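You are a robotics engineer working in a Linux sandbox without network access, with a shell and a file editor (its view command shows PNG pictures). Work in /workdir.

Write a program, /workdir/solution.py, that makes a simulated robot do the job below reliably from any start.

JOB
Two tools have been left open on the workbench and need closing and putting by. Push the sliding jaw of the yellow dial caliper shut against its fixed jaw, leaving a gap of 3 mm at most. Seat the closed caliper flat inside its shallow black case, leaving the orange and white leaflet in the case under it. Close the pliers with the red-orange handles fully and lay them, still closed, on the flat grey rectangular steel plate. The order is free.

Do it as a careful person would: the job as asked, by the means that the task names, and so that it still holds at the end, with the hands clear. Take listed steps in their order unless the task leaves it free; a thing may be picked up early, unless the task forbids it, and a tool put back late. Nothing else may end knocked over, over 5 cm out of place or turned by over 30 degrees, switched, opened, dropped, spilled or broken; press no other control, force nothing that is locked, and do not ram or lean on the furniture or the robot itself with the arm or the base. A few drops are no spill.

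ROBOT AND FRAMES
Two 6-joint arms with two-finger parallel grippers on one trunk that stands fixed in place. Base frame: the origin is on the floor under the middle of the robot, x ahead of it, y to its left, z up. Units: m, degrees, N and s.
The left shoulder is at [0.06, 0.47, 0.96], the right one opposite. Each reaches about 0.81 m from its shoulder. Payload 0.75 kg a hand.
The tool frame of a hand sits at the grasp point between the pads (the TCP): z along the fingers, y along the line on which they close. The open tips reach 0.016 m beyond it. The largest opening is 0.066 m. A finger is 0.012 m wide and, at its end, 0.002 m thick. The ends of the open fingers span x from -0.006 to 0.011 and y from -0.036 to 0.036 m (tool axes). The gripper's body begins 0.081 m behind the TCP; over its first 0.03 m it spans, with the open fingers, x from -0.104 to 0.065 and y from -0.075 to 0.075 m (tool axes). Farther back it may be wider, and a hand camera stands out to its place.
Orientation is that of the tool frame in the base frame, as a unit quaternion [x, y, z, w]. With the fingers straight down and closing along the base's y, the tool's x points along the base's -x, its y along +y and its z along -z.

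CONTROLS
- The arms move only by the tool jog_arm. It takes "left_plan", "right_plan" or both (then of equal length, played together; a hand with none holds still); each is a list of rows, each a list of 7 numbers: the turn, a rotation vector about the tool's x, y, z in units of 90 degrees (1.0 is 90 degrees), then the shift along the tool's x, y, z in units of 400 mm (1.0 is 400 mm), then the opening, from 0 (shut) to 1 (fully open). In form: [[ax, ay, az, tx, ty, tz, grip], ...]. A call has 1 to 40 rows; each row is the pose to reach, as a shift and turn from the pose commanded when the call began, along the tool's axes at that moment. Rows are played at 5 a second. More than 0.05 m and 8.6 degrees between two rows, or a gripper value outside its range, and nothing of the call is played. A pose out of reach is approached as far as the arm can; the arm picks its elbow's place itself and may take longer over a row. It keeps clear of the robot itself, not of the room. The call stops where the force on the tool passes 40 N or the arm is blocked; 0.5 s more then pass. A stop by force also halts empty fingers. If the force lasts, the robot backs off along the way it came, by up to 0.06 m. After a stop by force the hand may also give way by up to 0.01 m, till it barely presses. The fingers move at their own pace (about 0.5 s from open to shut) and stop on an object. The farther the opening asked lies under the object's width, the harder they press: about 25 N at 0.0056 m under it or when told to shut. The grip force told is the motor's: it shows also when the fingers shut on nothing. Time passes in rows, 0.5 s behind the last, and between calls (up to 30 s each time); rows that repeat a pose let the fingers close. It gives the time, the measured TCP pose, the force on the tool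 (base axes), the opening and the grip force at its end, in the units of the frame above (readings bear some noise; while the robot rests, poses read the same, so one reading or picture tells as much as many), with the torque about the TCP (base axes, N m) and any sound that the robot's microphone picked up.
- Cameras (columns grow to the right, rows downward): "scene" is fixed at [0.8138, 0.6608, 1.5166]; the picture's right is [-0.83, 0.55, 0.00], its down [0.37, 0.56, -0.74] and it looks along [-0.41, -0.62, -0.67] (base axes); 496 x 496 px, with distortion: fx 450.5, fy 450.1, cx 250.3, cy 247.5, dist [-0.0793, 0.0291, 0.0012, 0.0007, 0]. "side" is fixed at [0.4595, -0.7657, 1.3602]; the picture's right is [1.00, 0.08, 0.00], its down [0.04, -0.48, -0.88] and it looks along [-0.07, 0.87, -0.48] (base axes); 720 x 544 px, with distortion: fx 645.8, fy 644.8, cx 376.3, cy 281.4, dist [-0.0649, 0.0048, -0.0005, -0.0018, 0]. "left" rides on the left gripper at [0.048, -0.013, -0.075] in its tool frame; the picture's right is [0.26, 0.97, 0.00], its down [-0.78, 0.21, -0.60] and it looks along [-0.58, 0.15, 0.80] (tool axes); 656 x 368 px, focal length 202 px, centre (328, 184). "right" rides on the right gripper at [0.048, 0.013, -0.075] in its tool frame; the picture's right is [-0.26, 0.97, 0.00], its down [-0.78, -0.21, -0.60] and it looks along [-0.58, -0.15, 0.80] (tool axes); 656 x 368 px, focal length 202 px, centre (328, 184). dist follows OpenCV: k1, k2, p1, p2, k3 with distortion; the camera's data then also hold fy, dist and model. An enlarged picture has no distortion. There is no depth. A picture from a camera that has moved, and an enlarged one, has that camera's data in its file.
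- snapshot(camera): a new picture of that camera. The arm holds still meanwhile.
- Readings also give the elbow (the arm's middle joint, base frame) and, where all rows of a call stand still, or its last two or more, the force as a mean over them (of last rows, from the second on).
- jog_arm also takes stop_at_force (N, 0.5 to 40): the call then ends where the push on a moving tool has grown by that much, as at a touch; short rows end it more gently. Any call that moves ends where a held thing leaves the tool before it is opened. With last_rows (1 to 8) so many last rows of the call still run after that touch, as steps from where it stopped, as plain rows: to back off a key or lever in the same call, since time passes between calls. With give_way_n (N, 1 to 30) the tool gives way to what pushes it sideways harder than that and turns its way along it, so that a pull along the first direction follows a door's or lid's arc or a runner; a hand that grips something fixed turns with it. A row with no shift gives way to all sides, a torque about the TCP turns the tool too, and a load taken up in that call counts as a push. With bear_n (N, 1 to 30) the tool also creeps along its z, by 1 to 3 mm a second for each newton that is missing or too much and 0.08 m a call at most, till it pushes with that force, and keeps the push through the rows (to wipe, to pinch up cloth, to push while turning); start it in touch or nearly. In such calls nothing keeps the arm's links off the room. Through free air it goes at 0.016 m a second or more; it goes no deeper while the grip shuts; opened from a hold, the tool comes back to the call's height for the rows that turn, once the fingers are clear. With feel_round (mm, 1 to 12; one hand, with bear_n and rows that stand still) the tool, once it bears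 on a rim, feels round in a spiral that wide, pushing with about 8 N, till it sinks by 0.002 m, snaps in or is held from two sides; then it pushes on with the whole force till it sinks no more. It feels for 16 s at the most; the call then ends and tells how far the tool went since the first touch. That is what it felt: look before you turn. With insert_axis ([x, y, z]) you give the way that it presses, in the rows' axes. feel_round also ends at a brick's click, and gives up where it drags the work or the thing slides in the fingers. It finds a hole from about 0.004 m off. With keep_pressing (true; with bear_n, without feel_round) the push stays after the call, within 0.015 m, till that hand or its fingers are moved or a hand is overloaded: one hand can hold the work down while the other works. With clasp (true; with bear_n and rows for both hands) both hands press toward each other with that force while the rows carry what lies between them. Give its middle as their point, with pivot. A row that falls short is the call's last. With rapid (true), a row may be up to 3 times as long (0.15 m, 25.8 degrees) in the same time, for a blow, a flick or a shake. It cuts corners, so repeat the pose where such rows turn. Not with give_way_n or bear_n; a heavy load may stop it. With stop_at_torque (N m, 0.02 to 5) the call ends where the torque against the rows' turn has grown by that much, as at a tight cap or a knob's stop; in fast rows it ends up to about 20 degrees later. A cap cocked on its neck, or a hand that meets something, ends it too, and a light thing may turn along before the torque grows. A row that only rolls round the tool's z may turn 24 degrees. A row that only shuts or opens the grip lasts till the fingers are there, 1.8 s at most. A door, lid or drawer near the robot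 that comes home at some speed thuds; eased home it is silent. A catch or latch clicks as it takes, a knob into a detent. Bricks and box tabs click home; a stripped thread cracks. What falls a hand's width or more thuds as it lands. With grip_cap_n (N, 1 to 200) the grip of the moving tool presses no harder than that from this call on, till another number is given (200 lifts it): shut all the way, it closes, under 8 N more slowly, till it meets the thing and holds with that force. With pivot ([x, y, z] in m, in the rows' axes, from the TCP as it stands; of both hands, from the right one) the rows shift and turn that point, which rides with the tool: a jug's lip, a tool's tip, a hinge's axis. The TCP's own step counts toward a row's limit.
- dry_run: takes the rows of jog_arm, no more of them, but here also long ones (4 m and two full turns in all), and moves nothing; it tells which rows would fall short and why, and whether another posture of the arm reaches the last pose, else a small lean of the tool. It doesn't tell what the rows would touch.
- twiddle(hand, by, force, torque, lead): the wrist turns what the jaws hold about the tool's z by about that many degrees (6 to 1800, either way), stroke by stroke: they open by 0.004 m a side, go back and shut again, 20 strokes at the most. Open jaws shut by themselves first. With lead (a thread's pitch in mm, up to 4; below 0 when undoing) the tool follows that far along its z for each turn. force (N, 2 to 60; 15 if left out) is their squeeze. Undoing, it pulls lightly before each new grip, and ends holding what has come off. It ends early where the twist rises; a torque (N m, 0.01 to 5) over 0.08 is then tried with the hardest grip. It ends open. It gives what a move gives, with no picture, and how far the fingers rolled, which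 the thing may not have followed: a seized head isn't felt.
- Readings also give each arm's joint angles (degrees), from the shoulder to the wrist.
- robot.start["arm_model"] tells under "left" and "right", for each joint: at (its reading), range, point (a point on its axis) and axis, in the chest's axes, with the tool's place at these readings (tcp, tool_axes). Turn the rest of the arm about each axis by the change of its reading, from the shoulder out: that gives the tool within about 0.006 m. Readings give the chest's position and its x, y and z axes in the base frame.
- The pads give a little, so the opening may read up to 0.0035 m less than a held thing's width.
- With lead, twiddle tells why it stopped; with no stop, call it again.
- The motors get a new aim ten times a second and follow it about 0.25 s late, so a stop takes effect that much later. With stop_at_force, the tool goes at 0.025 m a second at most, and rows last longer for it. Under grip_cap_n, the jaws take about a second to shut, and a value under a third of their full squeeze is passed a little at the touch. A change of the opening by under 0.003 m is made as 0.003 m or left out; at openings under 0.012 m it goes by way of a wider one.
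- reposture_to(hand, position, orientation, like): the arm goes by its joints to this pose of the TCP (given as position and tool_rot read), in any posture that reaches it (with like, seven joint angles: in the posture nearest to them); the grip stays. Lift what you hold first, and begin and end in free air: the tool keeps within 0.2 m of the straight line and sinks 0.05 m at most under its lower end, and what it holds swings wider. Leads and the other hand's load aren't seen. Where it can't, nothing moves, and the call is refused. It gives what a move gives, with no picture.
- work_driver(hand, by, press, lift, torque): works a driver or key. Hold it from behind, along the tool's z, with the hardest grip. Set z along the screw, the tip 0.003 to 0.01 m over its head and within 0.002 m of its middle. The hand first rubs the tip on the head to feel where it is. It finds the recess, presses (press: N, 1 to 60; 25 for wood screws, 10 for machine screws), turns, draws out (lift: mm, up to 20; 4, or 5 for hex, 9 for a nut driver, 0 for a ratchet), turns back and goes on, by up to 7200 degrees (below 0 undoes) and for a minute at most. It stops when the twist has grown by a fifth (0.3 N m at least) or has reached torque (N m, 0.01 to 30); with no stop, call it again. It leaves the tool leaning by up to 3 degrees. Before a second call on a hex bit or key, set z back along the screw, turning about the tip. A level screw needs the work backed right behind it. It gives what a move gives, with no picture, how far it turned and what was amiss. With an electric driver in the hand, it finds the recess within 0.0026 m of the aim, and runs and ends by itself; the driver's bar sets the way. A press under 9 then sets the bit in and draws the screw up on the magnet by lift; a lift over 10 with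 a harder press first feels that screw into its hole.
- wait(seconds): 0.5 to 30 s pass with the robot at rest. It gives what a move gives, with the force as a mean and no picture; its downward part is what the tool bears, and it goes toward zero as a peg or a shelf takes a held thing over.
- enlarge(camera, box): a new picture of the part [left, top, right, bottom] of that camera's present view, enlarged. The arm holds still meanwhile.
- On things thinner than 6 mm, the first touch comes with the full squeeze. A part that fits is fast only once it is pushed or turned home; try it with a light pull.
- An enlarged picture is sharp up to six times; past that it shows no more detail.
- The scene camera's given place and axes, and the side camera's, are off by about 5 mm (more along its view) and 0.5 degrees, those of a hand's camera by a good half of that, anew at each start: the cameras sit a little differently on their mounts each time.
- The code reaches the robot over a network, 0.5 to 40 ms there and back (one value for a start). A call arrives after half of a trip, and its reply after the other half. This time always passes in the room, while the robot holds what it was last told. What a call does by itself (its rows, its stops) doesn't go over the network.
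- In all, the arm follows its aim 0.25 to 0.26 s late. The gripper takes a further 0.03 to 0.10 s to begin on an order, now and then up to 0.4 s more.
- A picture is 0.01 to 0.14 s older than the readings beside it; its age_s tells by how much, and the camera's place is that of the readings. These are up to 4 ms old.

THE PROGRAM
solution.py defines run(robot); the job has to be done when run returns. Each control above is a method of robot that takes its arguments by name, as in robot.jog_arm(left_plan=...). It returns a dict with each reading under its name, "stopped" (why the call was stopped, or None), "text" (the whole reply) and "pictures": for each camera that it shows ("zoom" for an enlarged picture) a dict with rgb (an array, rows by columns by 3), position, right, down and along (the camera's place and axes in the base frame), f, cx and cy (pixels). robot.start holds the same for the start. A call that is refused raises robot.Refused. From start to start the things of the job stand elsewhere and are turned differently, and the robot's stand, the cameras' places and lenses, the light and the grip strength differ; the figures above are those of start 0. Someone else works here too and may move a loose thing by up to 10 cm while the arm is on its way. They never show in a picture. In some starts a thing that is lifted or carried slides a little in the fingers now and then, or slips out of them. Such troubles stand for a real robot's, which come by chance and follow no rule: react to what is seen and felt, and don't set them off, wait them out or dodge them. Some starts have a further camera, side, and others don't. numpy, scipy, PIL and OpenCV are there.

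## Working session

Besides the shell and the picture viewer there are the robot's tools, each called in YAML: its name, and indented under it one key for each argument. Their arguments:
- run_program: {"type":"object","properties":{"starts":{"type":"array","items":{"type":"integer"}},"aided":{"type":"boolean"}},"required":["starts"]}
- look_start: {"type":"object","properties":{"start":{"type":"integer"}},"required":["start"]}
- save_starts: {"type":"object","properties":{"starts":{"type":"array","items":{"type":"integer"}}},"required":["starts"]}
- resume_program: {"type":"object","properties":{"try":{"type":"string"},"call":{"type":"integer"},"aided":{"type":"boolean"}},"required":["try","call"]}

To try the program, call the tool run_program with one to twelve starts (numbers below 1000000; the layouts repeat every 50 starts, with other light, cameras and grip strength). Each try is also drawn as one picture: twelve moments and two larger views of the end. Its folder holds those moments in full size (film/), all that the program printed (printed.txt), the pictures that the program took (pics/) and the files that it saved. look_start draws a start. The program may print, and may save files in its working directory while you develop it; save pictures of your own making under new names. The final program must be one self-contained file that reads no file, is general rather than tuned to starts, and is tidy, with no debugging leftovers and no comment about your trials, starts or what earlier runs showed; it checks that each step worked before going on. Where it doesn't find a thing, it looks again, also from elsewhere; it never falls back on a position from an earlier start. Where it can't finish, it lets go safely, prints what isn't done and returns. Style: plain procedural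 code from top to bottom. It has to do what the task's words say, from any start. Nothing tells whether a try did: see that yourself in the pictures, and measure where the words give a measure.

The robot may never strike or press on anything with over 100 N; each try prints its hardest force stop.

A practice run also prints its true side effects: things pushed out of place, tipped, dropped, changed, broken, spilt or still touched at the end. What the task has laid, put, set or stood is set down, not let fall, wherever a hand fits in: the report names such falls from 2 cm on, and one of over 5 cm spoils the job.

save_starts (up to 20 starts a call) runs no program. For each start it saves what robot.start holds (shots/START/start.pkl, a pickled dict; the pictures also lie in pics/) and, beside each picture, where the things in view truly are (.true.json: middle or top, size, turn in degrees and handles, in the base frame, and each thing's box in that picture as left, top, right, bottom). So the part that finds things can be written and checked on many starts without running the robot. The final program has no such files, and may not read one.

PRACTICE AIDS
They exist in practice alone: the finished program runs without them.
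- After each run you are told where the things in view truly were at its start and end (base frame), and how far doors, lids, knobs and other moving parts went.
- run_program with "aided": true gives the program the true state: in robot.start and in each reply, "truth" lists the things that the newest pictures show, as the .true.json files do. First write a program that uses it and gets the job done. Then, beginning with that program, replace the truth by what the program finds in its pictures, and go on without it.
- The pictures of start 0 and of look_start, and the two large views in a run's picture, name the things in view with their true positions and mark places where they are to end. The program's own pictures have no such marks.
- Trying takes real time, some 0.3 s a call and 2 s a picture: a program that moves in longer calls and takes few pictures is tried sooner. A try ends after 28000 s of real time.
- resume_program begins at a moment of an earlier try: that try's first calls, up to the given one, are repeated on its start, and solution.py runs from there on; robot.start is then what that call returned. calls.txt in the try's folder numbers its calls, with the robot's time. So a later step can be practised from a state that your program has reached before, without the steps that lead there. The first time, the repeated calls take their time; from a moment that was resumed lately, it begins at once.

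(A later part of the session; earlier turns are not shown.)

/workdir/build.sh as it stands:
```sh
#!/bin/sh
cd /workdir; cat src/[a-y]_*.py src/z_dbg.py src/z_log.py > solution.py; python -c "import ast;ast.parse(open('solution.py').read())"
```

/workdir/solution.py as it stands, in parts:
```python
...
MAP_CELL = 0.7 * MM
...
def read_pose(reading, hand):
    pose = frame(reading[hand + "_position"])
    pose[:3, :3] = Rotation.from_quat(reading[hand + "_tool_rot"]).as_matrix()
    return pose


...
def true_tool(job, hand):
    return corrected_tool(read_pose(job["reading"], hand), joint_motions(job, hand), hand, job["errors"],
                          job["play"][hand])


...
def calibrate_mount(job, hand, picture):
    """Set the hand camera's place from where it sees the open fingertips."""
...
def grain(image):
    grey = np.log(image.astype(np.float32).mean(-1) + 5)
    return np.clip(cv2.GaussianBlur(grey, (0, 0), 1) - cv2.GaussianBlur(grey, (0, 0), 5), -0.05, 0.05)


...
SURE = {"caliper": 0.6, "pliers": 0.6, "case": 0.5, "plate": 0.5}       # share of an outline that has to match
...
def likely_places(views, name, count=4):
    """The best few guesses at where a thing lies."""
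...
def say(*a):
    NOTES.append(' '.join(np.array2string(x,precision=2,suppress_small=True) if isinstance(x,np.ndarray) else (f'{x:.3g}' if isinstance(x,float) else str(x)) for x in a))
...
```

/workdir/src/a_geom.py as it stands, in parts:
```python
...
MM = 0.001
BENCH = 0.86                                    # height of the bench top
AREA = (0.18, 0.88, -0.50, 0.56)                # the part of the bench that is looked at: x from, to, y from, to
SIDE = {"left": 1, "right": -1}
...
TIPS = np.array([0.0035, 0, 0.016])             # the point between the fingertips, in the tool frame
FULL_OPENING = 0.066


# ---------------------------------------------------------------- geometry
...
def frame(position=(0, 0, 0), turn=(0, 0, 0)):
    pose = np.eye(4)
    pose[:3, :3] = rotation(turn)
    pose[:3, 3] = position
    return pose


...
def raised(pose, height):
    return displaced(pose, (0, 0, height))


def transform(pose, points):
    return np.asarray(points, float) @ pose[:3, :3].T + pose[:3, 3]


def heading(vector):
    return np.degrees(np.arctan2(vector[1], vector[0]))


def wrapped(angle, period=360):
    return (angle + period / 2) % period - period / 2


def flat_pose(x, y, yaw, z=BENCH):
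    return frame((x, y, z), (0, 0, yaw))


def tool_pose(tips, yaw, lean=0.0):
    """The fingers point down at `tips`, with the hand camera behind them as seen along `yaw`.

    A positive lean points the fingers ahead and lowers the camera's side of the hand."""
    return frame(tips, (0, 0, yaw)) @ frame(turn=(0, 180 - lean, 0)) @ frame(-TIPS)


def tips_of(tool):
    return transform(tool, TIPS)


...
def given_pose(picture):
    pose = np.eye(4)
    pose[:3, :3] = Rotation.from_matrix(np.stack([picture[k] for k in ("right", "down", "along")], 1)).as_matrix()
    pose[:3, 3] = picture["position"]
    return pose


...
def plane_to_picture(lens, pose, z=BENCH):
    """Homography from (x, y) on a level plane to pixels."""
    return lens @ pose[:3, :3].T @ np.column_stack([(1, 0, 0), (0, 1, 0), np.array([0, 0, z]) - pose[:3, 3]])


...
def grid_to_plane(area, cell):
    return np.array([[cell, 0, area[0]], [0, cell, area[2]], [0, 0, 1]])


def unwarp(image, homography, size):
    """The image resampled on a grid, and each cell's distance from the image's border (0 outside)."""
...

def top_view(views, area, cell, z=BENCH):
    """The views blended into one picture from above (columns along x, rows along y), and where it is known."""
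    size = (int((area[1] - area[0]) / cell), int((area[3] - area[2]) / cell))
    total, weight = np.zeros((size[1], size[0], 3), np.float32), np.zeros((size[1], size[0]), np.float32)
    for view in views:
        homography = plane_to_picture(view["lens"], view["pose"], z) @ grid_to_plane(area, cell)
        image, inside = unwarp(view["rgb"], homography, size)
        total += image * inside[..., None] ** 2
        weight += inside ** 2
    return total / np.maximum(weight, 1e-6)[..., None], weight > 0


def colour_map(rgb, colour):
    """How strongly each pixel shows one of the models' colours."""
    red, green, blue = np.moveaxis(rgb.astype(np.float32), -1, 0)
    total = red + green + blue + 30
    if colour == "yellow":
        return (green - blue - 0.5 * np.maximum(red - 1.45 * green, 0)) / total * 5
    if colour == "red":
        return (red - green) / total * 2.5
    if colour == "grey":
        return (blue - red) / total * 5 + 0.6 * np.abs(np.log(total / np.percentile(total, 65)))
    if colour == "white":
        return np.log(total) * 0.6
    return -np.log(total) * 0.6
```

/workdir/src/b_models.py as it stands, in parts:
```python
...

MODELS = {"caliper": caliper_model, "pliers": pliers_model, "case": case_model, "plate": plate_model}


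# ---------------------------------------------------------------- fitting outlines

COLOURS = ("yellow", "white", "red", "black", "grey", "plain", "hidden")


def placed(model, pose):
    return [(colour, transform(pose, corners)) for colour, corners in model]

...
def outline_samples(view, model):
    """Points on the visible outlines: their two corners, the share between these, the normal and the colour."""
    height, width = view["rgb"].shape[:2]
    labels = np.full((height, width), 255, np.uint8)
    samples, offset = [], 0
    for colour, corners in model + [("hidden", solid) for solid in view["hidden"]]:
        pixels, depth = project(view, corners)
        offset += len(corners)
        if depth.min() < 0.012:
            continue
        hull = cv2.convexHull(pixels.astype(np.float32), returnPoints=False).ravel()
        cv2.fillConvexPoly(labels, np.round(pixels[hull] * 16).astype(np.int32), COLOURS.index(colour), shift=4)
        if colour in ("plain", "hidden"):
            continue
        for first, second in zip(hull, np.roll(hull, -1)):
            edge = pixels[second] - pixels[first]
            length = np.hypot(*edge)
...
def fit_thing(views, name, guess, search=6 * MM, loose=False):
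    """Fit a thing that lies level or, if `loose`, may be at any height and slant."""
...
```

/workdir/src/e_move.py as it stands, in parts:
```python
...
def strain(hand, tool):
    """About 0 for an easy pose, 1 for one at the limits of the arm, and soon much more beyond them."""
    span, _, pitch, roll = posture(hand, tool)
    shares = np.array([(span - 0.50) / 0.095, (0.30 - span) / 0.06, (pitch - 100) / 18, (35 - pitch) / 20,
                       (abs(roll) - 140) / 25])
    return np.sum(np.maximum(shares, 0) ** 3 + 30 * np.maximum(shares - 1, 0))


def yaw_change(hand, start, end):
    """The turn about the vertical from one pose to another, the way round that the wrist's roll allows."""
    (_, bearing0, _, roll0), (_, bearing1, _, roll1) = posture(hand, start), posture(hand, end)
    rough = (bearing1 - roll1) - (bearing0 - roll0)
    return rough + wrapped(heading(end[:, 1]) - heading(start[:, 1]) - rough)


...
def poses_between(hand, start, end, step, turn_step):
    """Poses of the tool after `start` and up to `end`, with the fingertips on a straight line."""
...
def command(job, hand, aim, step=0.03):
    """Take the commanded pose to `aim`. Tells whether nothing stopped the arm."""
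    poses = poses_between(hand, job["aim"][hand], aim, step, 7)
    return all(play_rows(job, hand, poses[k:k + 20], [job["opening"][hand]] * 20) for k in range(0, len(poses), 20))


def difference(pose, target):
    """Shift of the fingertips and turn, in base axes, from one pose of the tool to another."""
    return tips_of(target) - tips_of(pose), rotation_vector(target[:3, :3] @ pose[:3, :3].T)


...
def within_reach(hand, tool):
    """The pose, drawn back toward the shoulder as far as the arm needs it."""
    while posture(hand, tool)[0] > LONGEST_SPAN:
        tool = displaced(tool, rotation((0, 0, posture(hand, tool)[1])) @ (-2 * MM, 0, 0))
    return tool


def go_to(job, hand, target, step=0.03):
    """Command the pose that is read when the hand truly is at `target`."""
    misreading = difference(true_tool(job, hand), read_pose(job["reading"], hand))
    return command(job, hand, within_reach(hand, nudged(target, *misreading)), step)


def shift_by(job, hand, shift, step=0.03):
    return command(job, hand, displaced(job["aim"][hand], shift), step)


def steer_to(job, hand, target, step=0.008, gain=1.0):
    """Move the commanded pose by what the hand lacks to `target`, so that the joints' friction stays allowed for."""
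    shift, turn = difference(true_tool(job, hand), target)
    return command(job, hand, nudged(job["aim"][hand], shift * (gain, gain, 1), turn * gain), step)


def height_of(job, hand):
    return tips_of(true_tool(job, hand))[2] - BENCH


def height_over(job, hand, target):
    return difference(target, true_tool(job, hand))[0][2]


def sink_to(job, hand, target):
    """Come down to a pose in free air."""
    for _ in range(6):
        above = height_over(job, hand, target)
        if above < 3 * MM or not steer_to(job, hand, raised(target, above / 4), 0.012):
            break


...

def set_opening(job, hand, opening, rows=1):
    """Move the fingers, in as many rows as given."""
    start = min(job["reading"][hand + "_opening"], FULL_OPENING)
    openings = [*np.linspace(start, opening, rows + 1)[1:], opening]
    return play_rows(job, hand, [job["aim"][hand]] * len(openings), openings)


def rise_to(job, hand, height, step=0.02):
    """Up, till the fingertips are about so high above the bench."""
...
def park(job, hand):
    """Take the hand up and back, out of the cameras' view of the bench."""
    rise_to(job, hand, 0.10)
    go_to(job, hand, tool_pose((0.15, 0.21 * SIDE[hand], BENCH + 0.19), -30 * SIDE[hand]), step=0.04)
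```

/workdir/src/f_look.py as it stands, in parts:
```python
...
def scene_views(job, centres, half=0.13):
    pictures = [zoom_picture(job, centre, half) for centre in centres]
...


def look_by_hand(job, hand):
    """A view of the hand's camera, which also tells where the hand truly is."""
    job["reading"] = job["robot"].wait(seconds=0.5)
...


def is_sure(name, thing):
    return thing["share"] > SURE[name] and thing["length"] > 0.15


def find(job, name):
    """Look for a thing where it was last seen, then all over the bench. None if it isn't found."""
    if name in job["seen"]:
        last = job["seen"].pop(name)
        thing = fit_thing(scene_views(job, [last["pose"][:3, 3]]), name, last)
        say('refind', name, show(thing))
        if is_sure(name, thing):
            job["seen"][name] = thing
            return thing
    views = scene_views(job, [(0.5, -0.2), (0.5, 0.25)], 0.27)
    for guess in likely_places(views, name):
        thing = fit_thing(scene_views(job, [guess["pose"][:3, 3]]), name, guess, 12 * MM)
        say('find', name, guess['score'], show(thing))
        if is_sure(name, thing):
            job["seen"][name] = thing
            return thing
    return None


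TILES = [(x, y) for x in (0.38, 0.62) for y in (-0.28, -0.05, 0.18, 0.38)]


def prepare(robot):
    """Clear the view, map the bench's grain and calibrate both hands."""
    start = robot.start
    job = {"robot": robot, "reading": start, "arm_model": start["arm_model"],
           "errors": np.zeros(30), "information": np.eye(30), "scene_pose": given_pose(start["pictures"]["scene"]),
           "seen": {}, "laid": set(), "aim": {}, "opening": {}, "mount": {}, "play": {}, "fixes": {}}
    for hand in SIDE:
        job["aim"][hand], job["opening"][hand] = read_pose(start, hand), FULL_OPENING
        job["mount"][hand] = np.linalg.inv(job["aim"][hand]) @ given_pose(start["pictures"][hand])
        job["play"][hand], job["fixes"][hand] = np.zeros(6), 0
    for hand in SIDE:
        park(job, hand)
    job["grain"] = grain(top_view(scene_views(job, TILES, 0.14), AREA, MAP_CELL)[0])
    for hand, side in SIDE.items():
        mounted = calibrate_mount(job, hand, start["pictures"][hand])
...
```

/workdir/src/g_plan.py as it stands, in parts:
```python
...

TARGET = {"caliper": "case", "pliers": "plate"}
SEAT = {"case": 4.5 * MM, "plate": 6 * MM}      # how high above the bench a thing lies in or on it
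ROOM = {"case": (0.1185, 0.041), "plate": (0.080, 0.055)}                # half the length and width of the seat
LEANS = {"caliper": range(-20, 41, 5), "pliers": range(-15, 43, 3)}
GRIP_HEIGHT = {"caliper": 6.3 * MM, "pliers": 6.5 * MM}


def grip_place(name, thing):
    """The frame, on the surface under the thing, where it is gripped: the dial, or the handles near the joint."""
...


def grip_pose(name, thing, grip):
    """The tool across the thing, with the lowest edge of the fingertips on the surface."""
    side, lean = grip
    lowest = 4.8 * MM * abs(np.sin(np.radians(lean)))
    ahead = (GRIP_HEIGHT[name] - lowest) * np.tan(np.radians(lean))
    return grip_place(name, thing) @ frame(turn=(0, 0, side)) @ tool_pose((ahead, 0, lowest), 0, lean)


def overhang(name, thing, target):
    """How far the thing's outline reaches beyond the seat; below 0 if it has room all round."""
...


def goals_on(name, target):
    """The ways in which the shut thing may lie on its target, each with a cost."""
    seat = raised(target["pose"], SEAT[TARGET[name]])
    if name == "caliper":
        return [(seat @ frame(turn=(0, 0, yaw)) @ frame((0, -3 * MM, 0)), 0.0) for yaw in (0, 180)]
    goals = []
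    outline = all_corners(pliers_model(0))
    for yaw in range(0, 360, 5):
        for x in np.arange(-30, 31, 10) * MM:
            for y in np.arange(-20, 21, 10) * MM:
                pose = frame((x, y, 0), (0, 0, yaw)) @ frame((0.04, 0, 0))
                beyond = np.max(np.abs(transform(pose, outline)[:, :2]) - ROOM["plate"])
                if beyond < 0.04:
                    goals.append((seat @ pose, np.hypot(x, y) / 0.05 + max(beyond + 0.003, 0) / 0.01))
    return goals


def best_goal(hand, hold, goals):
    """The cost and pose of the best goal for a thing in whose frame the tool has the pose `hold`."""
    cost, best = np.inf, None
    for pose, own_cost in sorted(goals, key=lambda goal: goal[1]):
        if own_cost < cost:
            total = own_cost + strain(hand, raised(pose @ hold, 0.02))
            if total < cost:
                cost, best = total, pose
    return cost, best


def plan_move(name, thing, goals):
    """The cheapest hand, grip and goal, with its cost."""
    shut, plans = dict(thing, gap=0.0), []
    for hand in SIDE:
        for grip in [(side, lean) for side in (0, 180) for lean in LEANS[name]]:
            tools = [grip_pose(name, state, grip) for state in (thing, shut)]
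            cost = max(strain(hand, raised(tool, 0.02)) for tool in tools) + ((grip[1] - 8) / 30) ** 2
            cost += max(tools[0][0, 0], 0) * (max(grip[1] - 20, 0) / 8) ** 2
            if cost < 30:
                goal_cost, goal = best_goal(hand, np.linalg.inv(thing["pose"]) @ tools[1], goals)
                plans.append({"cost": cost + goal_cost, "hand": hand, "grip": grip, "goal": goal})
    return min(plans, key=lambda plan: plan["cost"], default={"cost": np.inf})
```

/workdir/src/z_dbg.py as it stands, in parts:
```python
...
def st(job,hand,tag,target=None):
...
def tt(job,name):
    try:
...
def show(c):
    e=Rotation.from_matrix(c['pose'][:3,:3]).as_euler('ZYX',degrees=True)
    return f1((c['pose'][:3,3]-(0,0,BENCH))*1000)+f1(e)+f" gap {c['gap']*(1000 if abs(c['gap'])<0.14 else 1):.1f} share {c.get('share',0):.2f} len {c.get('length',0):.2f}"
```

```bash
cd /workdir && cp -r src src_v1 && python - <<'EOF'
import re
p='src/a_geom.py'; s=open(p).read()
old=s[s.index("def top_view"):s.index("def colour_map")]
new='''def top_view(views, area, cell, z=BENCH):
    """The views blended into one picture from above (columns along x, rows along y), and where it is known."""
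    size = (int((area[1] - area[0]) / cell), int((area[3] - area[2]) / cell))
    total, weight = np.zeros((size[1], size[0], 3), np.float32), np.zeros((size[1], size[0]), np.float32)
    for view in views:
        homography = plane_to_picture(view["lens"], view["pose"], z) @ grid_to_plane(area, cell)
        image, inside = unwarp(view["rgb"], homography, size)
        clear = np.ones(view["rgb"].shape[:2], np.uint8)
        for pixels, depth in (project(view, solid) for solid in view["hidden"]):
            if depth.min() > NEAREST:
                cv2.fillConvexPoly(clear, cv2.convexHull(pixels.astype(np.int32)), 0)
        inside = inside * np.maximum(unwarp(clear, homography, size)[0], 0.01)
        total += image * inside[..., None] ** 2
        weight += inside ** 2
    return total / np.maximum(weight, 1e-6)[..., None], weight > 0


'''
s=s.replace(old,new)
s=s.replace("FULL_OPENING = 0.066\n","FULL_OPENING = 0.066\nNEAREST = 0.012                                 # solids closer to a camera than this are left out of its view\n")
open(p,'w').write(s)
p='src/b_models.py'; s=open(p).read()
s=s.replace("depth.min() < 0.012","depth.min() < NEAREST")
s+='''def fit_loosely(views, name, guess):
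    """Fit a thing at any height and slant, starting from poses round the guess till one of them fits well."""
    chance = np.random.default_rng(0)
    best = fit_thing(views, name, guess, 8 * MM, loose=True)
    for _ in range(40):
        if best["share"] > GOOD:
            break
        start = best if best["share"] > 0.4 and chance.random() < 0.5 else guess
        pose = start["pose"] @ frame(chance.normal(0, (8 * MM, 5 * MM, 6 * MM)), chance.normal(0, (7, 9, 6)))
        thing = fit_thing(views, name, dict(start, pose=pose), 8 * MM, loose=True)
        if thing["share"] > best["share"] + 0.02 and thing["length"] > 0.6 * best["length"]:
            best = thing
    return best


'''
s=s.replace('''"plain", "hidden")


def placed''','''"plain", "hidden")
GOOD = 0.78                                     # with this share of its outline on edges, a fit needs no second try


def placed''')
open(p,'w').write(s)

p='src/e_move.py'; s=open(p).read()
old=s[s.index("def sink_to"):s.index("def set_opening")]
new='''def sink(job, hand, target, down_to=-10 * MM):
    """Sink in short steps, keeping over `target`, till the hand rests on something or is `down_to` above the target.

    Returns how far above the target it has stopped."""
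    resting = 0
    for count in range(40):
        above = height_over(job, hand, target)
        borne = job["reading"][hand + "_wrist_force"][2] > (8 if above < 6 * MM else 15)
        if above < down_to or resting >= 2 and borne:
            break
        astray = np.hypot(*difference(target, true_tool(job, hand))[0][:2]) > 2.5 * MM
        step = 1 * MM if astray and 12 * MM < above < 30 * MM and count < 8 else np.clip(above / 3, 2.2 * MM, 9 * MM)
        if not steer_to(job, hand, within_reach(hand, raised(target, above - step)), gain=0.2 if resting else 0.7):
            break
        st(job, hand, '  sink', target)
        resting = resting + 1 if step > 2 * MM and above - height_over(job, hand, target) < 0.7 * MM else 0
    return height_over(job, hand, target)


'''
s=s.replace(old,new)
s=s.replace('start = min(job["reading"][hand + "_opening"], FULL_OPENING)','start = np.clip(job["reading"][hand + "_opening"], 0, FULL_OPENING)')
open(p,'w').write(s)

p='src/f_look.py'; s=open(p).read()
old=s[s.index("def is_sure"):]
new='''def is_sure(name, thing):
    return thing["share"] > SURE[name] and thing["length"] > 0.15


def levelled(job, name, thing):
    """The thing laid level: on its target if its middle is over that, else on the bench."""
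    pose, height = thing["pose"], BENCH
    target = job["seen"].get(TARGET.get(name))
    if target and np.all(np.abs(transform(np.linalg.inv(target["pose"]) @ pose, MIDDLE[name])[:2]) < ROOM[TARGET[name]]):
        height += SEAT[TARGET[name]]
    return dict(thing, pose=flat_pose(pose[0, 3], pose[1, 3], heading(pose[:, 0]), height))


def fit_lying(job, views, name, guess):
    """Fit a thing that lies level, or else one that is propped up on something."""
    thing = fit_thing(views, name, levelled(job, name, guess), 8 * MM)
    if name in TARGET and thing["share"] < GOOD:
        propped = fit_loosely(views, name, guess)
        thing = fit_thing(views, name, levelled(job, name, propped), 8 * MM)
        if propped["share"] > thing["share"] + 0.1:
            return dict(propped, propped=True)
    return thing


def views_from_above(job):
    """The bench as both hands' cameras see it from high up."""
    views = []
    for hand, side in SIDE.items():
        go_to(job, hand, tool_pose((0.40, 0.20 * side, BENCH + 0.19), 0, -10), step=0.04)
        views.append(look_by_hand(job, hand))
        park(job, hand)
    return views


def likeliest(job, views, name):
    """The best fit at the places where the thing seems to lie and where it was last seen, or None."""
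    guesses = likely_places(views, name) + ([dict(job["seen"][name], score=0.5)] if name in job["seen"] else [])
    fits = [dict(guess, **fit_thing(views, name, levelled(job, name, guess), 12 * MM)) for guess in guesses]
    for f in fits: say('   cand', name, f['score'], show(f))
    return max(fits, key=lambda thing: thing["share"] + thing["score"], default=None)


def find(job, name, overview):
    """Find a thing with the scene camera or, failing that, with the hands' cameras. None if neither shows it."""
    for by_hands in (False, True):
        views = views_from_above(job) if by_hands else []
        thing = likeliest(job, views or overview, name)
        if thing:
            thing = fit_lying(job, views + scene_views(job, [thing["pose"][:3, 3]]), name, thing)
            say('find', name, show(thing)); tt(job, name)
            if is_sure(name, thing):
                job["seen"][name] = thing
                return thing
    return None


def new_job(robot):
    """All that is known so far: the last reading, the calibration, and what was last commanded and seen."""
    start = robot.start
    job = {"robot": robot, "reading": start, "arm_model": start["arm_model"],
           "errors": np.zeros(30), "information": np.eye(30), "scene_pose": given_pose(start["pictures"]["scene"]),
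           "seen": {}, "laid": set(), "aim": {}, "opening": {}, "mount": {}, "play": {}, "fixes": {}}
    for hand in SIDE:
        job["aim"][hand], job["opening"][hand] = read_pose(start, hand), FULL_OPENING
        job["mount"][hand] = np.linalg.inv(job["aim"][hand]) @ given_pose(start["pictures"][hand])
        job["play"][hand], job["fixes"][hand] = np.zeros(6), 0
    return job


def calibrate(job):
    """Clear the view, map the bench's grain and show it to both hands' cameras from several poses."""
    for hand in SIDE:
        park(job, hand)
    tiles = [(x, y) for x in (0.38, 0.62) for y in (-0.28, -0.05, 0.18, 0.38)]
    job["grain"] = grain(top_view(scene_views(job, tiles, 0.14), AREA, MAP_CELL)[0])
    for hand, side in SIDE.items():
        mounted = calibrate_mount(job, hand, job["robot"].start["pictures"][hand])
        for x, y, height, yaw, lean in ((0.42, 0.17, 0.15, -20, 20), (0.38, 0.10, 0.12, -100, 15),
                                        (0.40, 0.22, 0.11, 60, 10), (0.46, 0.14, 0.10, -40, 25)):
            go_to(job, hand, tool_pose((x, y * side, BENCH + height), yaw * side, lean), step=0.04)
            look_by_hand(job, hand)
            mounted = mounted or calibrate_mount(job, hand, job["robot"].snapshot(camera=hand)["pictures"][hand])
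        say('calibrated', hand, mounted, job['fixes'][hand])
        park(job, hand)


'''
s=s.replace(old,new)
open(p,'w').write(s)

p='src/g_plan.py'; s=open(p).read()
a=s.index('TARGET = '); b=s.index('LEANS =')
consts=s[a:b]; s=s[:a]+s[b:]
old=s[s.index("def best_goal"):]
new='''def best_goal(hand, hold, goals):
    """The cost and pose of the best goal for a thing in whose frame the tool has the pose `hold`."""
    cost, best = np.inf, None
    for pose, own_cost in goals:
        if own_cost >= cost:
            break
        total = own_cost + strain(hand, raised(pose @ hold, 0.02))
        if total < cost:
            cost, best = total, pose
    return cost, best


def plan_move(name, thing, target):
    """The cheapest hand, grip and goal, or None if no hand gets at both the thing and its target."""
    yaw = heading(thing["pose"][:, 0])
    goals = sorted([(pose, cost + abs(wrapped(heading(pose[:, 0]) - yaw)) / 500) for pose, cost in goals_on(name, target)],
                   key=lambda goal: goal[1])
    plans = []
    for hand in SIDE:
        for grip in [(side, lean) for side in (0, 180) for lean in LEANS[name]]:
            tools = [grip_pose(name, state, grip) for state in (thing, dict(thing, gap=0.0))]
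            cost = max(strain(hand, raised(tool, 0.02)) for tool in tools) + ((grip[1] - 8) / 30) ** 2
            cost += max(tools[0][0, 0], 0) * (max(grip[1] - 20, 0) / 8) ** 2
            if cost < COST_LIMIT:
                goal_cost, goal = best_goal(hand, np.linalg.inv(thing["pose"]) @ tools[1], goals)
                plans.append({"cost": cost + goal_cost, "hand": hand, "grip": grip, "goal": goal})
    return min([plan for plan in plans if plan["cost"] < COST_LIMIT], key=lambda plan: plan["cost"], default=None)


'''
s=s.replace(old,new)
s=s.replace('GRIP_HEIGHT = {"caliper": 6.3 * MM, "pliers": 6.5 * MM}\n','GRIP_HEIGHT = 6.4 * MM\nCOST_LIMIT = 30\n').replace('GRIP_HEIGHT[name]','GRIP_HEIGHT')
s=s.replace('frame((0.04, 0, 0))','frame(-MIDDLE["pliers"])')
open(p,'w').write(s)
p='src/b_models.py'; s=open(p).read()
s=s.replace('''"plate": plate_model}
''','''"plate": plate_model}
MIDDLE = {"caliper": np.zeros(3), "pliers": np.array([-0.04, 0, 0])}
'''+consts)
open(p,'w').write(s)
EOF
cat > src/h_work.py <<'EOF'
# ---------------------------------------------------------------- handling the two tools

GRIP_WIDTH = {"caliper": (0.028, 0.043), "pliers": (0.024, 0.060)}      # the opening read in a proper grip
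SHUT = {"caliper": 2 * MM, "pliers": 1.5}       # the widest gap that counts as shut
OVERHANG = {"caliper": 0.0, "pliers": 0.035}    # the most that a thing may reach beyond its seat
CARRY_HEIGHT = 0.058                            # clears the other tools on the bench


def is_loaded(job, hand):
    return job["opening"][hand] == 0 and job["reading"][hand + "_opening"] > 3 * MM


def look_closely(job, hand, name, guess):
    """A lying thing as seen from the hand, or None if it isn't near the guess."""
    views = [look_by_hand(job, hand)]
    thing = fit_thing(views, name, levelled(job, name, guess), 8 * MM)
    if thing["share"] < GOOD or not is_sure(name, thing):
        say('doubt', name, show(thing))
        thing = fit_lying(job, views + scene_views(job, [guess["pose"][:3, 3]]), name, guess)
    say('close', name, show(thing)); tt(job, name)
    return thing if is_sure(name, thing) else None


def look_at_load(job, hand, name, load):
    """Update how the thing lies in the fingers and where its target is. Tells whether the target is still there."""
    target = job["seen"][TARGET[name]]
    views = [look_by_hand(job, hand)] + scene_views(job, [target["pose"][:3, 3]], 0.15)
    tool = true_tool(job, hand)
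    thing = fit_loosely(views, name, carried(job, hand, load))
    say('held', name, show(thing)); tt(job, name)
    if is_sure(name, thing):
        load.update(hold=np.linalg.inv(thing["pose"]) @ tool, gap=thing["gap"])
    for view in views:
        view["hidden"] = view["hidden"] + [solid for _, solid in placed(MODELS[name](load["gap"]), thing["pose"])]
    target = fit_thing(views, TARGET[name], target, 2.5 * MM)
    say('target', show(target)); tt(job, TARGET[name])
    if is_sure(TARGET[name], target):
        job["seen"][TARGET[name]] = target
    return target["share"] > 0.3


def carried(job, hand, load):
    """The thing in the fingers, from the tool's pose in its frame."""
    return {"pose": true_tool(job, hand) @ np.linalg.inv(load["hold"]), "gap": load["gap"]}


def take(job, hand, name, thing, grip):
    """Come down on the thing, feel for the surface under it and grip it. Returns it as last seen, or None."""
    on_bench = thing["pose"][2, 3] < BENCH + 2 * MM
    job["opening"][hand] = FULL_OPENING if name == "pliers" else 0.054 if on_bench else 0.049
    for height in (0.08, 0.028):
        go_to(job, hand, raised(grip_pose(name, thing, grip), height)); st(job, hand, 'hover')
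        thing = look_closely(job, hand, name, thing)
        if thing is None:
            return None
    down = grip_pose(name, thing, grip)
    surface = sink(job, hand, down, (-3 if thing.get("propped") else -10) * MM); st(job, hand, 'touched', down)
    if surface > 6 * MM:
        return None
    pressing = job["aim"][hand]
    for _ in range(12):
        # The dial is gripped with the fingertips clear of the bench, so that pressing loads the caliper alone.
        if name == "caliper" and not thing.get("propped") and height_over(job, hand, down) < surface + 2.8 * MM:
            steer_to(job, hand, raised(down, surface + 5 * MM), gain=0.5); st(job, hand, '  up', down)
    set_opening(job, hand, 0.0, 5); st(job, hand, 'gripped', down)
    command(job, hand, pressing, 4 * MM)
    low, high = GRIP_WIDTH[name]
    return thing if low < job["reading"][hand + "_opening"] < high else None


def slide_shut(job, hand, caliper):
    """Push the dial toward the fixed jaw while pressing the caliper down. Returns it as then seen, or None."""
    for _ in range(3):
        if caliper is None or caliper["gap"] < 1 * MM or caliper.get("propped"):
            break
        along = caliper["pose"][:3, 0]
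        shift_by(job, hand, -along * (caliper["gap"] + 5 * MM), 5 * MM); st(job, hand, 'slid')
        left_over = along @ (tips_of(true_tool(job, hand)) - grip_place("caliper", dict(caliper, gap=0))[:3, 3])
        caliper = look_closely(job, hand, "caliper", dict(caliper, gap=max(left_over, 0)))
    return caliper


def take_and_shut(job, hand, name, thing, grip):
    """Grip the thing and shut it where it lies. Returns it as then seen, or None if it isn't properly held."""
    thing = take(job, hand, name, thing, grip)
    if thing and name == "caliper":
        return slide_shut(job, hand, thing)
    if thing:
        # The handles' guards slide forward between the pads as they come together.
        return look_closely(job, hand, name, {"pose": thing["pose"] @ frame((thing["gap"] * 0.4 * MM, 0, 0)), "gap": 0.0})
    return None


def carry_over(job, hand, target):
    """Lift the load and carry it, in short legs that keep its height, till the tool is over `target`."""
    start = true_tool(job, hand)
    near = np.linalg.norm(difference(start, target)[0]) < 0.03 and abs(yaw_change(hand, start, target)) < 20
    height = height_of(job, hand) + 0.03 if near else max(CARRY_HEIGHT, height_of(job, hand))
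    rise_to(job, hand, height, 0.01); st(job, hand, 'lifted')
    over = raised(target, BENCH + height - tips_of(target)[2])
    for pose in poses_between(hand, true_tool(job, hand), over, 0.07, 40):
        if is_loaded(job, hand):
            steer_to(job, hand, within_reach(hand, pose), 0.02); st(job, hand, 'carry', pose)


def lay_down(job, hand, name, load, goal):
    """Lower the load onto its target, where `goal` is given in the target's frame. Tells whether it rests there."""
    for _ in range(3):
        for down_to in (0.026, -0.01):
            if not (is_loaded(job, hand) and look_at_load(job, hand, name, load)):
                return False
            tool = job["seen"][TARGET[name]]["pose"] @ goal @ load["hold"]
            sink(job, hand, tool, down_to); st(job, hand, 'sunk', tool)
        if not is_loaded(job, hand):
            return False
        look_at_load(job, hand, name, load)
        say('overhang', overhang(name, carried(job, hand, load), job["seen"][TARGET[name]]) * 1000)
        if overhang(name, carried(job, hand, load), job["seen"][TARGET[name]]) < OVERHANG[name]:
            return True
        rise_to(job, hand, 0.035, 0.01)
    return False


def let_go(job, hand):
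    """Open the fingers a little, draw them up and park the hand."""
    if job["opening"][hand] == 0:
        set_opening(job, hand, min(max(job["reading"][hand + "_opening"], 0.036) + 0.012, FULL_OPENING), 4); st(job, hand, 'opened')
    rise_to(job, hand, height_of(job, hand) + 0.025, 5 * MM); st(job, hand, 'risen')
    park(job, hand)


def put_by(job, name):
    """One attempt at shutting a thing and laying it on its target. If that fails, it is put back."""
    thing, target = job["seen"][name], job["seen"][TARGET[name]]
    plan = plan_move(name, thing, target)
    if plan is None:
        return
    hand = plan["hand"]
    say('plan', plan['cost'], hand, plan['grip'], show({'pose': plan['goal'], 'gap': 0}))
    thing = take_and_shut(job, hand, name, thing, plan["grip"])
    if thing and (name == "caliper" or thing["gap"] < SHUT[name]):
        job["laid"].discard(name)
        home = true_tool(job, hand)
        load = {"hold": np.linalg.inv(thing["pose"]) @ home, "gap": thing["gap"]}
        carry_over(job, hand, plan["goal"] @ load["hold"])
        if lay_down(job, hand, name, load, np.linalg.inv(target["pose"]) @ plan["goal"]):
            job["laid"].add(name)
            job["seen"][name] = carried(job, hand, load)
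            if name == "caliper" and load["gap"] > SHUT[name]:
                slide_shut(job, hand, job["seen"][name])
        elif is_loaded(job, hand):
            say('PUT BACK')
            carry_over(job, hand, home)
            sink(job, hand, home)
        else:
            say('LOST', job['reading']['stopped'])
    let_go(job, hand)


# ---------------------------------------------------------------- the job

def fault_of(job, name, overview):
    """What is still amiss with a thing, in words, or None. Also tells whether it can be worked on."""
    target = find(job, TARGET[name], overview)
    thing = target and find(job, name, overview)
    if not thing:
        return f"the {name if target else TARGET[name]} wasn't found", False
    say('state', name, overhang(name, thing, target) * 1000, thing['gap'])
    if thing["gap"] > SHUT[name]:
        return f"the {name}: not shut", True
    if thing.get("propped") or overhang(name, thing, target) > OVERHANG[name] or name not in job["laid"]:
        return f"the {name}: not laid flat on the {TARGET[name]}", True
    return None, False


def work(job):
    """Look, and put by whatever needs it, till a last look finds nothing amiss. Returns the faults that are left."""
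    attempts = dict.fromkeys(TARGET, 0)
    while True:
        overview = scene_views(job, [(0.5, -0.2), (0.5, 0.25)], 0.27)
        faults = []
        for name in TARGET:
            fault, workable = fault_of(job, name, overview)
            faults += [fault] if fault else []
            if fault and attempts[name] < (5 if workable else 2):
                attempts[name] += 1
                if workable:
                    put_by(job, name)
                break
        else:
            return faults


def run(robot):
    job = new_job(robot)
    try:
        calibrate(job)
        faults = work(job)
    except robot.Refused as refusal:
        faults = [f"the work was broken off: {refusal}"]
        for hand in SIDE:
            if is_loaded(job, hand):
                sink(job, hand, raised(true_tool(job, hand), -height_of(job, hand)))
            let_go(job, hand)
    for fault in faults:
        print("Not done:", fault)
    if not faults:
        print("Done: the caliper lies shut in its case and the pliers lie shut on the plate.")


EOF
python - <<'EOF'
p='/workdir/src/z_dbg.py'; s=open(p).read()
s=s.replace("""len {c.get('length',0):.2f}\"""","""len {c.get('length',0):.2f}{' PROPPED' if c.get('propped') else ''}\"""")
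s=s.replace("c['gap']*(1000 if abs(c['gap'])<0.14 else 1):.1f","c['gap']*(1000 if abs(c['gap'])<0.14 else 1):.1f")
open(p,'w').write(s)
EOF
./build.sh && python -m pyflakes solution.py 2>/dev/null | head
```

```text
(no output)
```

run_program:
  starts: [0,7,17,22]
  aided: true

```text
start 0: the program ran to its end; ended at 484 s after 463 calls; force stops 1, the hardest at 40 N; side effects: caliper case was pushed out of place; picture: runs/011_start0/film.png
truly, at the start (base frame, m): caliper slide middle [0.403, -0.165, 0.866], slid to 0.06 (shut 0.0, open 0.135); dial caliper middle [0.388, -0.175, 0.863], turned -95.0 degrees; caliper case top [0.544, -0.169, 0.864], turned -90.0 degrees; pliers handle middle [0.395, 0.182, 0.866], turned to 30.0 degrees (shut 0.0, open 32.0); pliers middle [0.416, 0.151, 0.866], turned 38.0 degrees; steel plate middle [0.756, 0.279, 0.863], turned 93.0 degrees; dial needle middle [0.408, -0.167, 0.873], turned to 2160.0 degrees (shut 0.0, open 360.0); instruction leaflet middle [0.552, -0.136, 0.864], its own corners [[0.59, -0.2, 0.864], [0.59, -0.073, 0.864], [0.514, -0.073, 0.864], [0.514, -0.2, 0.865]], 100% lying open; caliper case middle [0.544, -0.169, 0.865], turned -90.0 degrees; big nut middle [0.4, 0.43, 0.864], turned -50.0 degrees; wire brush middle [0.606, 0.22, 0.88], turned -88.0 degrees; big nut middle [0.51, 0.435, 0.864], turned -90.0 degrees; long bolt middle [0.442, 0.481, 0.865], turned 20.0 degrees; big nut middle [0.492, 0.455, 0.864], turned -70.0 degrees; hammer middle [0.648, -0.14, 0.876], turned -93.0 degrees; long bolt middle [0.548, 0.468, 0.865], turned -98.0 degrees
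truly, at the end (base frame, m): caliper slide middle [0.522, -0.26, 0.873], slid to 0.0002 (shut 0.0, open 0.135); dial caliper middle [0.537, -0.188, 0.874], turned 89.0 degrees; caliper case top [0.52, -0.215, 0.864], turned -89.0 degrees; pliers handle middle [0.751, 0.321, 0.872], turned to 0.0 degrees (shut 0.0, open 32.0); pliers middle [0.757, 0.305, 0.872], turned -14.0 degrees; steel plate middle [0.756, 0.278, 0.863], turned 93.0 degrees; big nut middle [0.4, 0.43, 0.864], turned -50.0 degrees; caliper case middle [0.52, -0.215, 0.865], turned -89.0 degrees; instruction leaflet middle [0.527, -0.182, 0.864], its own corners [[0.566, -0.245, 0.864], [0.565, -0.118, 0.864], [0.489, -0.12, 0.864], [0.49, -0.246, 0.865]], 100% lying open; long bolt middle [0.442, 0.481, 0.865], turned 20.0 degrees
truly, parts that move: caliper slide slides from 0 (shut) to 135 (open) mm: 60 at the start, -0 to 60 on the way, 0.2 at the end; pliers handle turns from 0 (shut) to 32 (open) degrees: 30 at the start, -0 to 30 on the way, 0 at the end; dial needle turns from 0 (shut) to 360 (open) degrees: 2160 at the start, -0 to 2160 on the way, 8 at the end; bracket bolt turns from 0 (shut) to 200 (open) degrees: 0 at the start, 0 to 0 on the way, 0 at the end; left workbench drawer slides from 0 (shut) to 544 (open) mm: 0 at the start, 0 to 0 on the way, 0 at the end; started screw turns from 0 (shut) to 1656 (open) degrees: 0 at the start, 0 to 0 on the way, 0 at the end; started nail slides from 0 (shut) to 24 (open) mm: 0 at the start, 0 to 0 on the way, 0 at the end; right workbench drawer slides from 0 (shut) to 544 (open) mm: 0 at the start, 0 to 0 on the way, 0 at the end
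Not done: the caliper: not laid flat on the case

start 7: the program ran to its end; ended at 207 s after 192 calls; force stops 0; side effects: wire brush was pushed out of place; picture: runs/011_start7/film.png
truly, at the start (base frame, m): caliper slide middle [0.433, 0.081, 0.866], slid to 0.06 (shut 0.0, open 0.135); dial caliper middle [0.447, 0.091, 0.863], turned 82.0 degrees; caliper case top [0.544, -0.169, 0.864], turned -90.0 degrees; pliers handle middle [0.417, 0.251, 0.866], turned to 30.0 degrees (shut 0.0, open 32.0); pliers middle [0.401, 0.285, 0.866], turned -152.0 degrees; steel plate middle [0.737, 0.302, 0.863], turned 8.0 degrees; spent battery tub middle [0.51, -0.79, 0.895], turned -90.0 degrees; sanding block middle [0.665, -0.625, 0.875], turned -114.0 degrees; cross screwdriver middle [0.625, -0.43, 0.875], turned 98.0 degrees; big nut middle [0.4, 0.43, 0.864], turned -50.0 degrees; paint brush middle [0.69, -0.8, 0.868], turned 13.0 degrees; long bolt middle [0.441, 0.481, 0.865], turned 20.0 degrees; big nut middle [0.51, 0.435, 0.864], turned -90.0 degrees; wire brush middle [0.606, 0.22, 0.88], turned -88.0 degrees; big nut middle [0.492, 0.455, 0.864], turned -70.0 degrees
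truly, at the end (base frame, m): caliper slide middle [0.535, -0.248, 0.87], slid to 0.0 (shut 0.0, open 0.135); dial caliper middle [0.549, -0.176, 0.867], turned 90.0 degrees; caliper case top [0.543, -0.17, 0.864], turned -90.0 degrees; pliers handle middle [0.747, 0.292, 0.872], turned to 0.0 degrees (shut 0.0, open 32.0); pliers middle [0.742, 0.308, 0.872], turned 166.0 degrees; steel plate middle [0.737, 0.302, 0.863], turned 8.0 degrees; big nut middle [0.4, 0.43, 0.864], turned -50.0 degrees; caliper case middle [0.543, -0.17, 0.865], turned -90.0 degrees; long bolt middle [0.441, 0.481, 0.865], turned 20.0 degrees; instruction leaflet middle [0.552, -0.137, 0.864], its own corners [[0.59, -0.2, 0.864], [0.59, -0.074, 0.864], [0.514, -0.074, 0.864], [0.514, -0.2, 0.865]], 100% lying open
truly, parts that move: caliper slide slides from 0 (shut) to 135 (open) mm: 60 at the start, -0 to 61.7 on the way, 0 at the end; pliers handle turns from 0 (shut) to 32 (open) degrees: 30 at the start, -0 to 30 on the way, 0 at the end; dial needle turns from 0 (shut) to 360 (open) degrees: 2160 at the start, -0 to 2220.5 on the way, 0.4 at the end; bracket bolt turns from 0 (shut) to 200 (open) degrees: 0 at the start, 0 to 0 on the way, 0 at the end; left workbench drawer slides from 0 (shut) to 544 (open) mm: 0 at the start, 0 to 0 on the way, 0 at the end; started screw turns from 0 (shut) to 1656 (open) degrees: 0 at the start, 0 to 0 on the way, 0 at the end; started nail slides from 0 (shut) to 24 (open) mm: 0 at the start, 0 to 0 on the way, 0 at the end; parts scale tare button slides from 0 (shut) to 2 (open) mm: -0 at the start, -0 to -0 on the way, -0 at the end
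Done: the caliper lies shut in its case and the pliers lie shut on the plate.

start 17: the program ran to its end; ended at 226 s after 200 calls; force stops 0; side effects: wire brush was pushed out of place; picture: runs/011_start17/film.png
truly, at the start (base frame, m): caliper slide middle [0.391, -0.032, 0.866], slid to 0.06 (shut 0.0, open 0.135); dial caliper middle [0.375, -0.04, 0.863], turned -107.0 degrees; caliper case top [0.544, -0.119, 0.864], turned -90.0 degrees; pliers handle middle [0.448, 0.186, 0.866], turned to 30.0 degrees (shut 0.0, open 32.0); pliers middle [0.41, 0.189, 0.866], turned -93.0 degrees; steel plate middle [0.751, 0.327, 0.863], turned -95.0 degrees; dial needle middle [0.397, -0.035, 0.873], turned to 2160.0 degrees (shut 0.0, open 360.0); big nut middle [0.4, 0.48, 0.864], turned -50.0 degrees; wire brush middle [0.606, 0.27, 0.88], turned -88.0 degrees; caliper case middle [0.544, -0.119, 0.865], turned -90.0 degrees; instruction leaflet middle [0.552, -0.086, 0.864], its own corners [[0.59, -0.15, 0.864], [0.59, -0.023, 0.864], [0.514, -0.023, 0.864], [0.514, -0.15, 0.865]], 100% lying open; big nut middle [0.51, 0.485, 0.864], turned -90.0 degrees; big nut middle [0.492, 0.505, 0.864], turned -70.0 degrees; long bolt middle [0.442, 0.531, 0.865], turned 20.0 degrees; long bolt middle [0.548, 0.518, 0.865], turned -98.0 degrees; hammer middle [0.648, -0.09, 0.876], turned -93.0 degrees
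truly, at the end (base frame, m): caliper slide middle [0.531, -0.203, 0.87], slid to 0.0 (shut 0.0, open 0.135); dial caliper middle [0.544, -0.131, 0.867], turned 90.0 degrees; caliper case top [0.54, -0.126, 0.864], turned -91.0 degrees; pliers handle middle [0.75, 0.313, 0.872], turned to -0.0 degrees (shut 0.0, open 32.0); pliers middle [0.752, 0.33, 0.872], turned 142.0 degrees; steel plate middle [0.751, 0.327, 0.863], turned -95.0 degrees; big nut middle [0.4, 0.48, 0.864], turned -50.0 degrees; caliper case middle [0.54, -0.126, 0.865], turned -91.0 degrees; instruction leaflet middle [0.549, -0.093, 0.864], its own corners [[0.586, -0.156, 0.864], [0.587, -0.03, 0.864], [0.511, -0.029, 0.864], [0.511, -0.156, 0.865]], 100% lying open
truly, parts that move: caliper slide slides from 0 (shut) to 135 (open) mm: 60 at the start, -0 to 60 on the way, 0 at the end; pliers handle turns from 0 (shut) to 32 (open) degrees: 30 at the start, -0 to 30 on the way, -0 at the end; dial needle turns from 0 (shut) to 360 (open) degrees: 2160 at the start, -0 to 2160.1 on the way, 0 at the end; bracket bolt turns from 0 (shut) to 200 (open) degrees: 0 at the start, 0 to 0 on the way, 0 at the end; left workbench drawer slides from 0 (shut) to 544 (open) mm: 0 at the start, 0 to 0 on the way, 0 at the end; started nail slides from 0 (shut) to 24 (open) mm: 0 at the start, 0 to 0 on the way, 0 at the end; started screw turns from 0 (shut) to 1656 (open) degrees: 0 at the start, 0 to 0 on the way, 0 at the end; right workbench drawer slides from 0 (shut) to 544 (open) mm: 0 at the start, 0 to 0 on the way, 0 at the end
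Done: the caliper lies shut in its case and the pliers lie shut on the plate.

start 22: the program ran to its end; ended at 548 s after 536 calls; force stops 0; side effects: none; picture: runs/011_start22/film.png
truly, at the start (base frame, m): caliper slide middle [0.376, -0.024, 0.866], slid to 0.06 (shut 0.0, open 0.135); dial caliper middle [0.388, -0.01, 0.863], turned 97.0 degrees; caliper case top [0.494, -0.169, 0.864], turned -90.0 degrees; pliers handle middle [0.404, 0.358, 0.866], turned to 30.0 degrees (shut 0.0, open 32.0); pliers middle [0.423, 0.326, 0.866], turned 34.0 degrees; steel plate middle [0.698, 0.275, 0.863], turned -86.0 degrees; dial needle middle [0.37, -0.023, 0.873], turned to 2160.0 degrees (shut 0.0, open 360.0); instruction leaflet middle [0.502, -0.136, 0.864], its own corners [[0.54, -0.199, 0.864], [0.54, -0.073, 0.864], [0.464, -0.073, 0.864], [0.464, -0.199, 0.865]], 100% lying open; big nut middle [0.35, 0.43, 0.864], turned -50.0 degrees; caliper case middle [0.494, -0.169, 0.865], turned -90.0 degrees; big nut middle [0.46, 0.435, 0.864], turned -90.0 degrees; long bolt middle [0.391, 0.481, 0.865], turned 20.0 degrees; big nut middle [0.442, 0.455, 0.864], turned -70.0 degrees; wire brush middle [0.556, 0.22, 0.88], turned -88.0 degrees; long bolt middle [0.498, 0.468, 0.865], turned -98.0 degrees; long bolt middle [0.447, 0.518, 0.865], turned -138.0 degrees
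truly, at the end (base frame, m): caliper slide middle [0.476, -0.253, 0.87], slid to 0.0 (shut 0.0, open 0.135); dial caliper middle [0.493, -0.182, 0.867], turned 87.0 degrees; caliper case top [0.487, -0.182, 0.864], turned -93.0 degrees; pliers handle middle [0.7, 0.288, 0.872], turned to 0.0 degrees (shut 0.0, open 32.0); pliers middle [0.694, 0.272, 0.872], turned -53.0 degrees; steel plate middle [0.701, 0.276, 0.863], turned -85.0 degrees; big nut middle [0.35, 0.43, 0.864], turned -50.0 degrees; caliper case middle [0.487, -0.182, 0.865], turned -93.0 degrees; instruction leaflet middle [0.499, -0.149, 0.864], its own corners [[0.533, -0.215, 0.864], [0.542, -0.089, 0.864], [0.466, -0.083, 0.864], [0.457, -0.209, 0.865]], 100% lying open; long bolt middle [0.391, 0.481, 0.865], turned 20.0 degrees; big nut middle [0.442, 0.455, 0.864], turned -70.0 degrees; big nut middle [0.46, 0.435, 0.864], turned -90.0 degrees
truly, parts that move: caliper slide slides from 0 (shut) to 135 (open) mm: 60 at the start, -0 to 63.6 on the way, 0 at the end; pliers handle turns from 0 (shut) to 32 (open) degrees: 30 at the start, -0 to 30 on the way, 0 at the end; dial needle turns from 0 (shut) to 360 (open) degrees: 2160 at the start, -0 to 2291.1 on the way, 0.1 at the end; bracket bolt turns from 0 (shut) to 200 (open) degrees: 0 at the start, 0 to 0 on the way, 0 at the end; left workbench drawer slides from 0 (shut) to 544 (open) mm: 0 at the start, 0 to 0 on the way, 0 at the end; ultrasonic bath timer knob turns from 0 (shut) to 270 (open) degrees: 0 at the start, 0 to 0 on the way, 0 at the end; right workbench drawer slides from 0 (shut) to 544 (open) mm: 0 at the start, 0 to 0 on the way, 0 at the end; parts scale tare button slides from 0 (shut) to 2 (open) mm: -0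 at the start, -0 to -0 on the way, -0 at the end
Not done: the caliper: not shut
```

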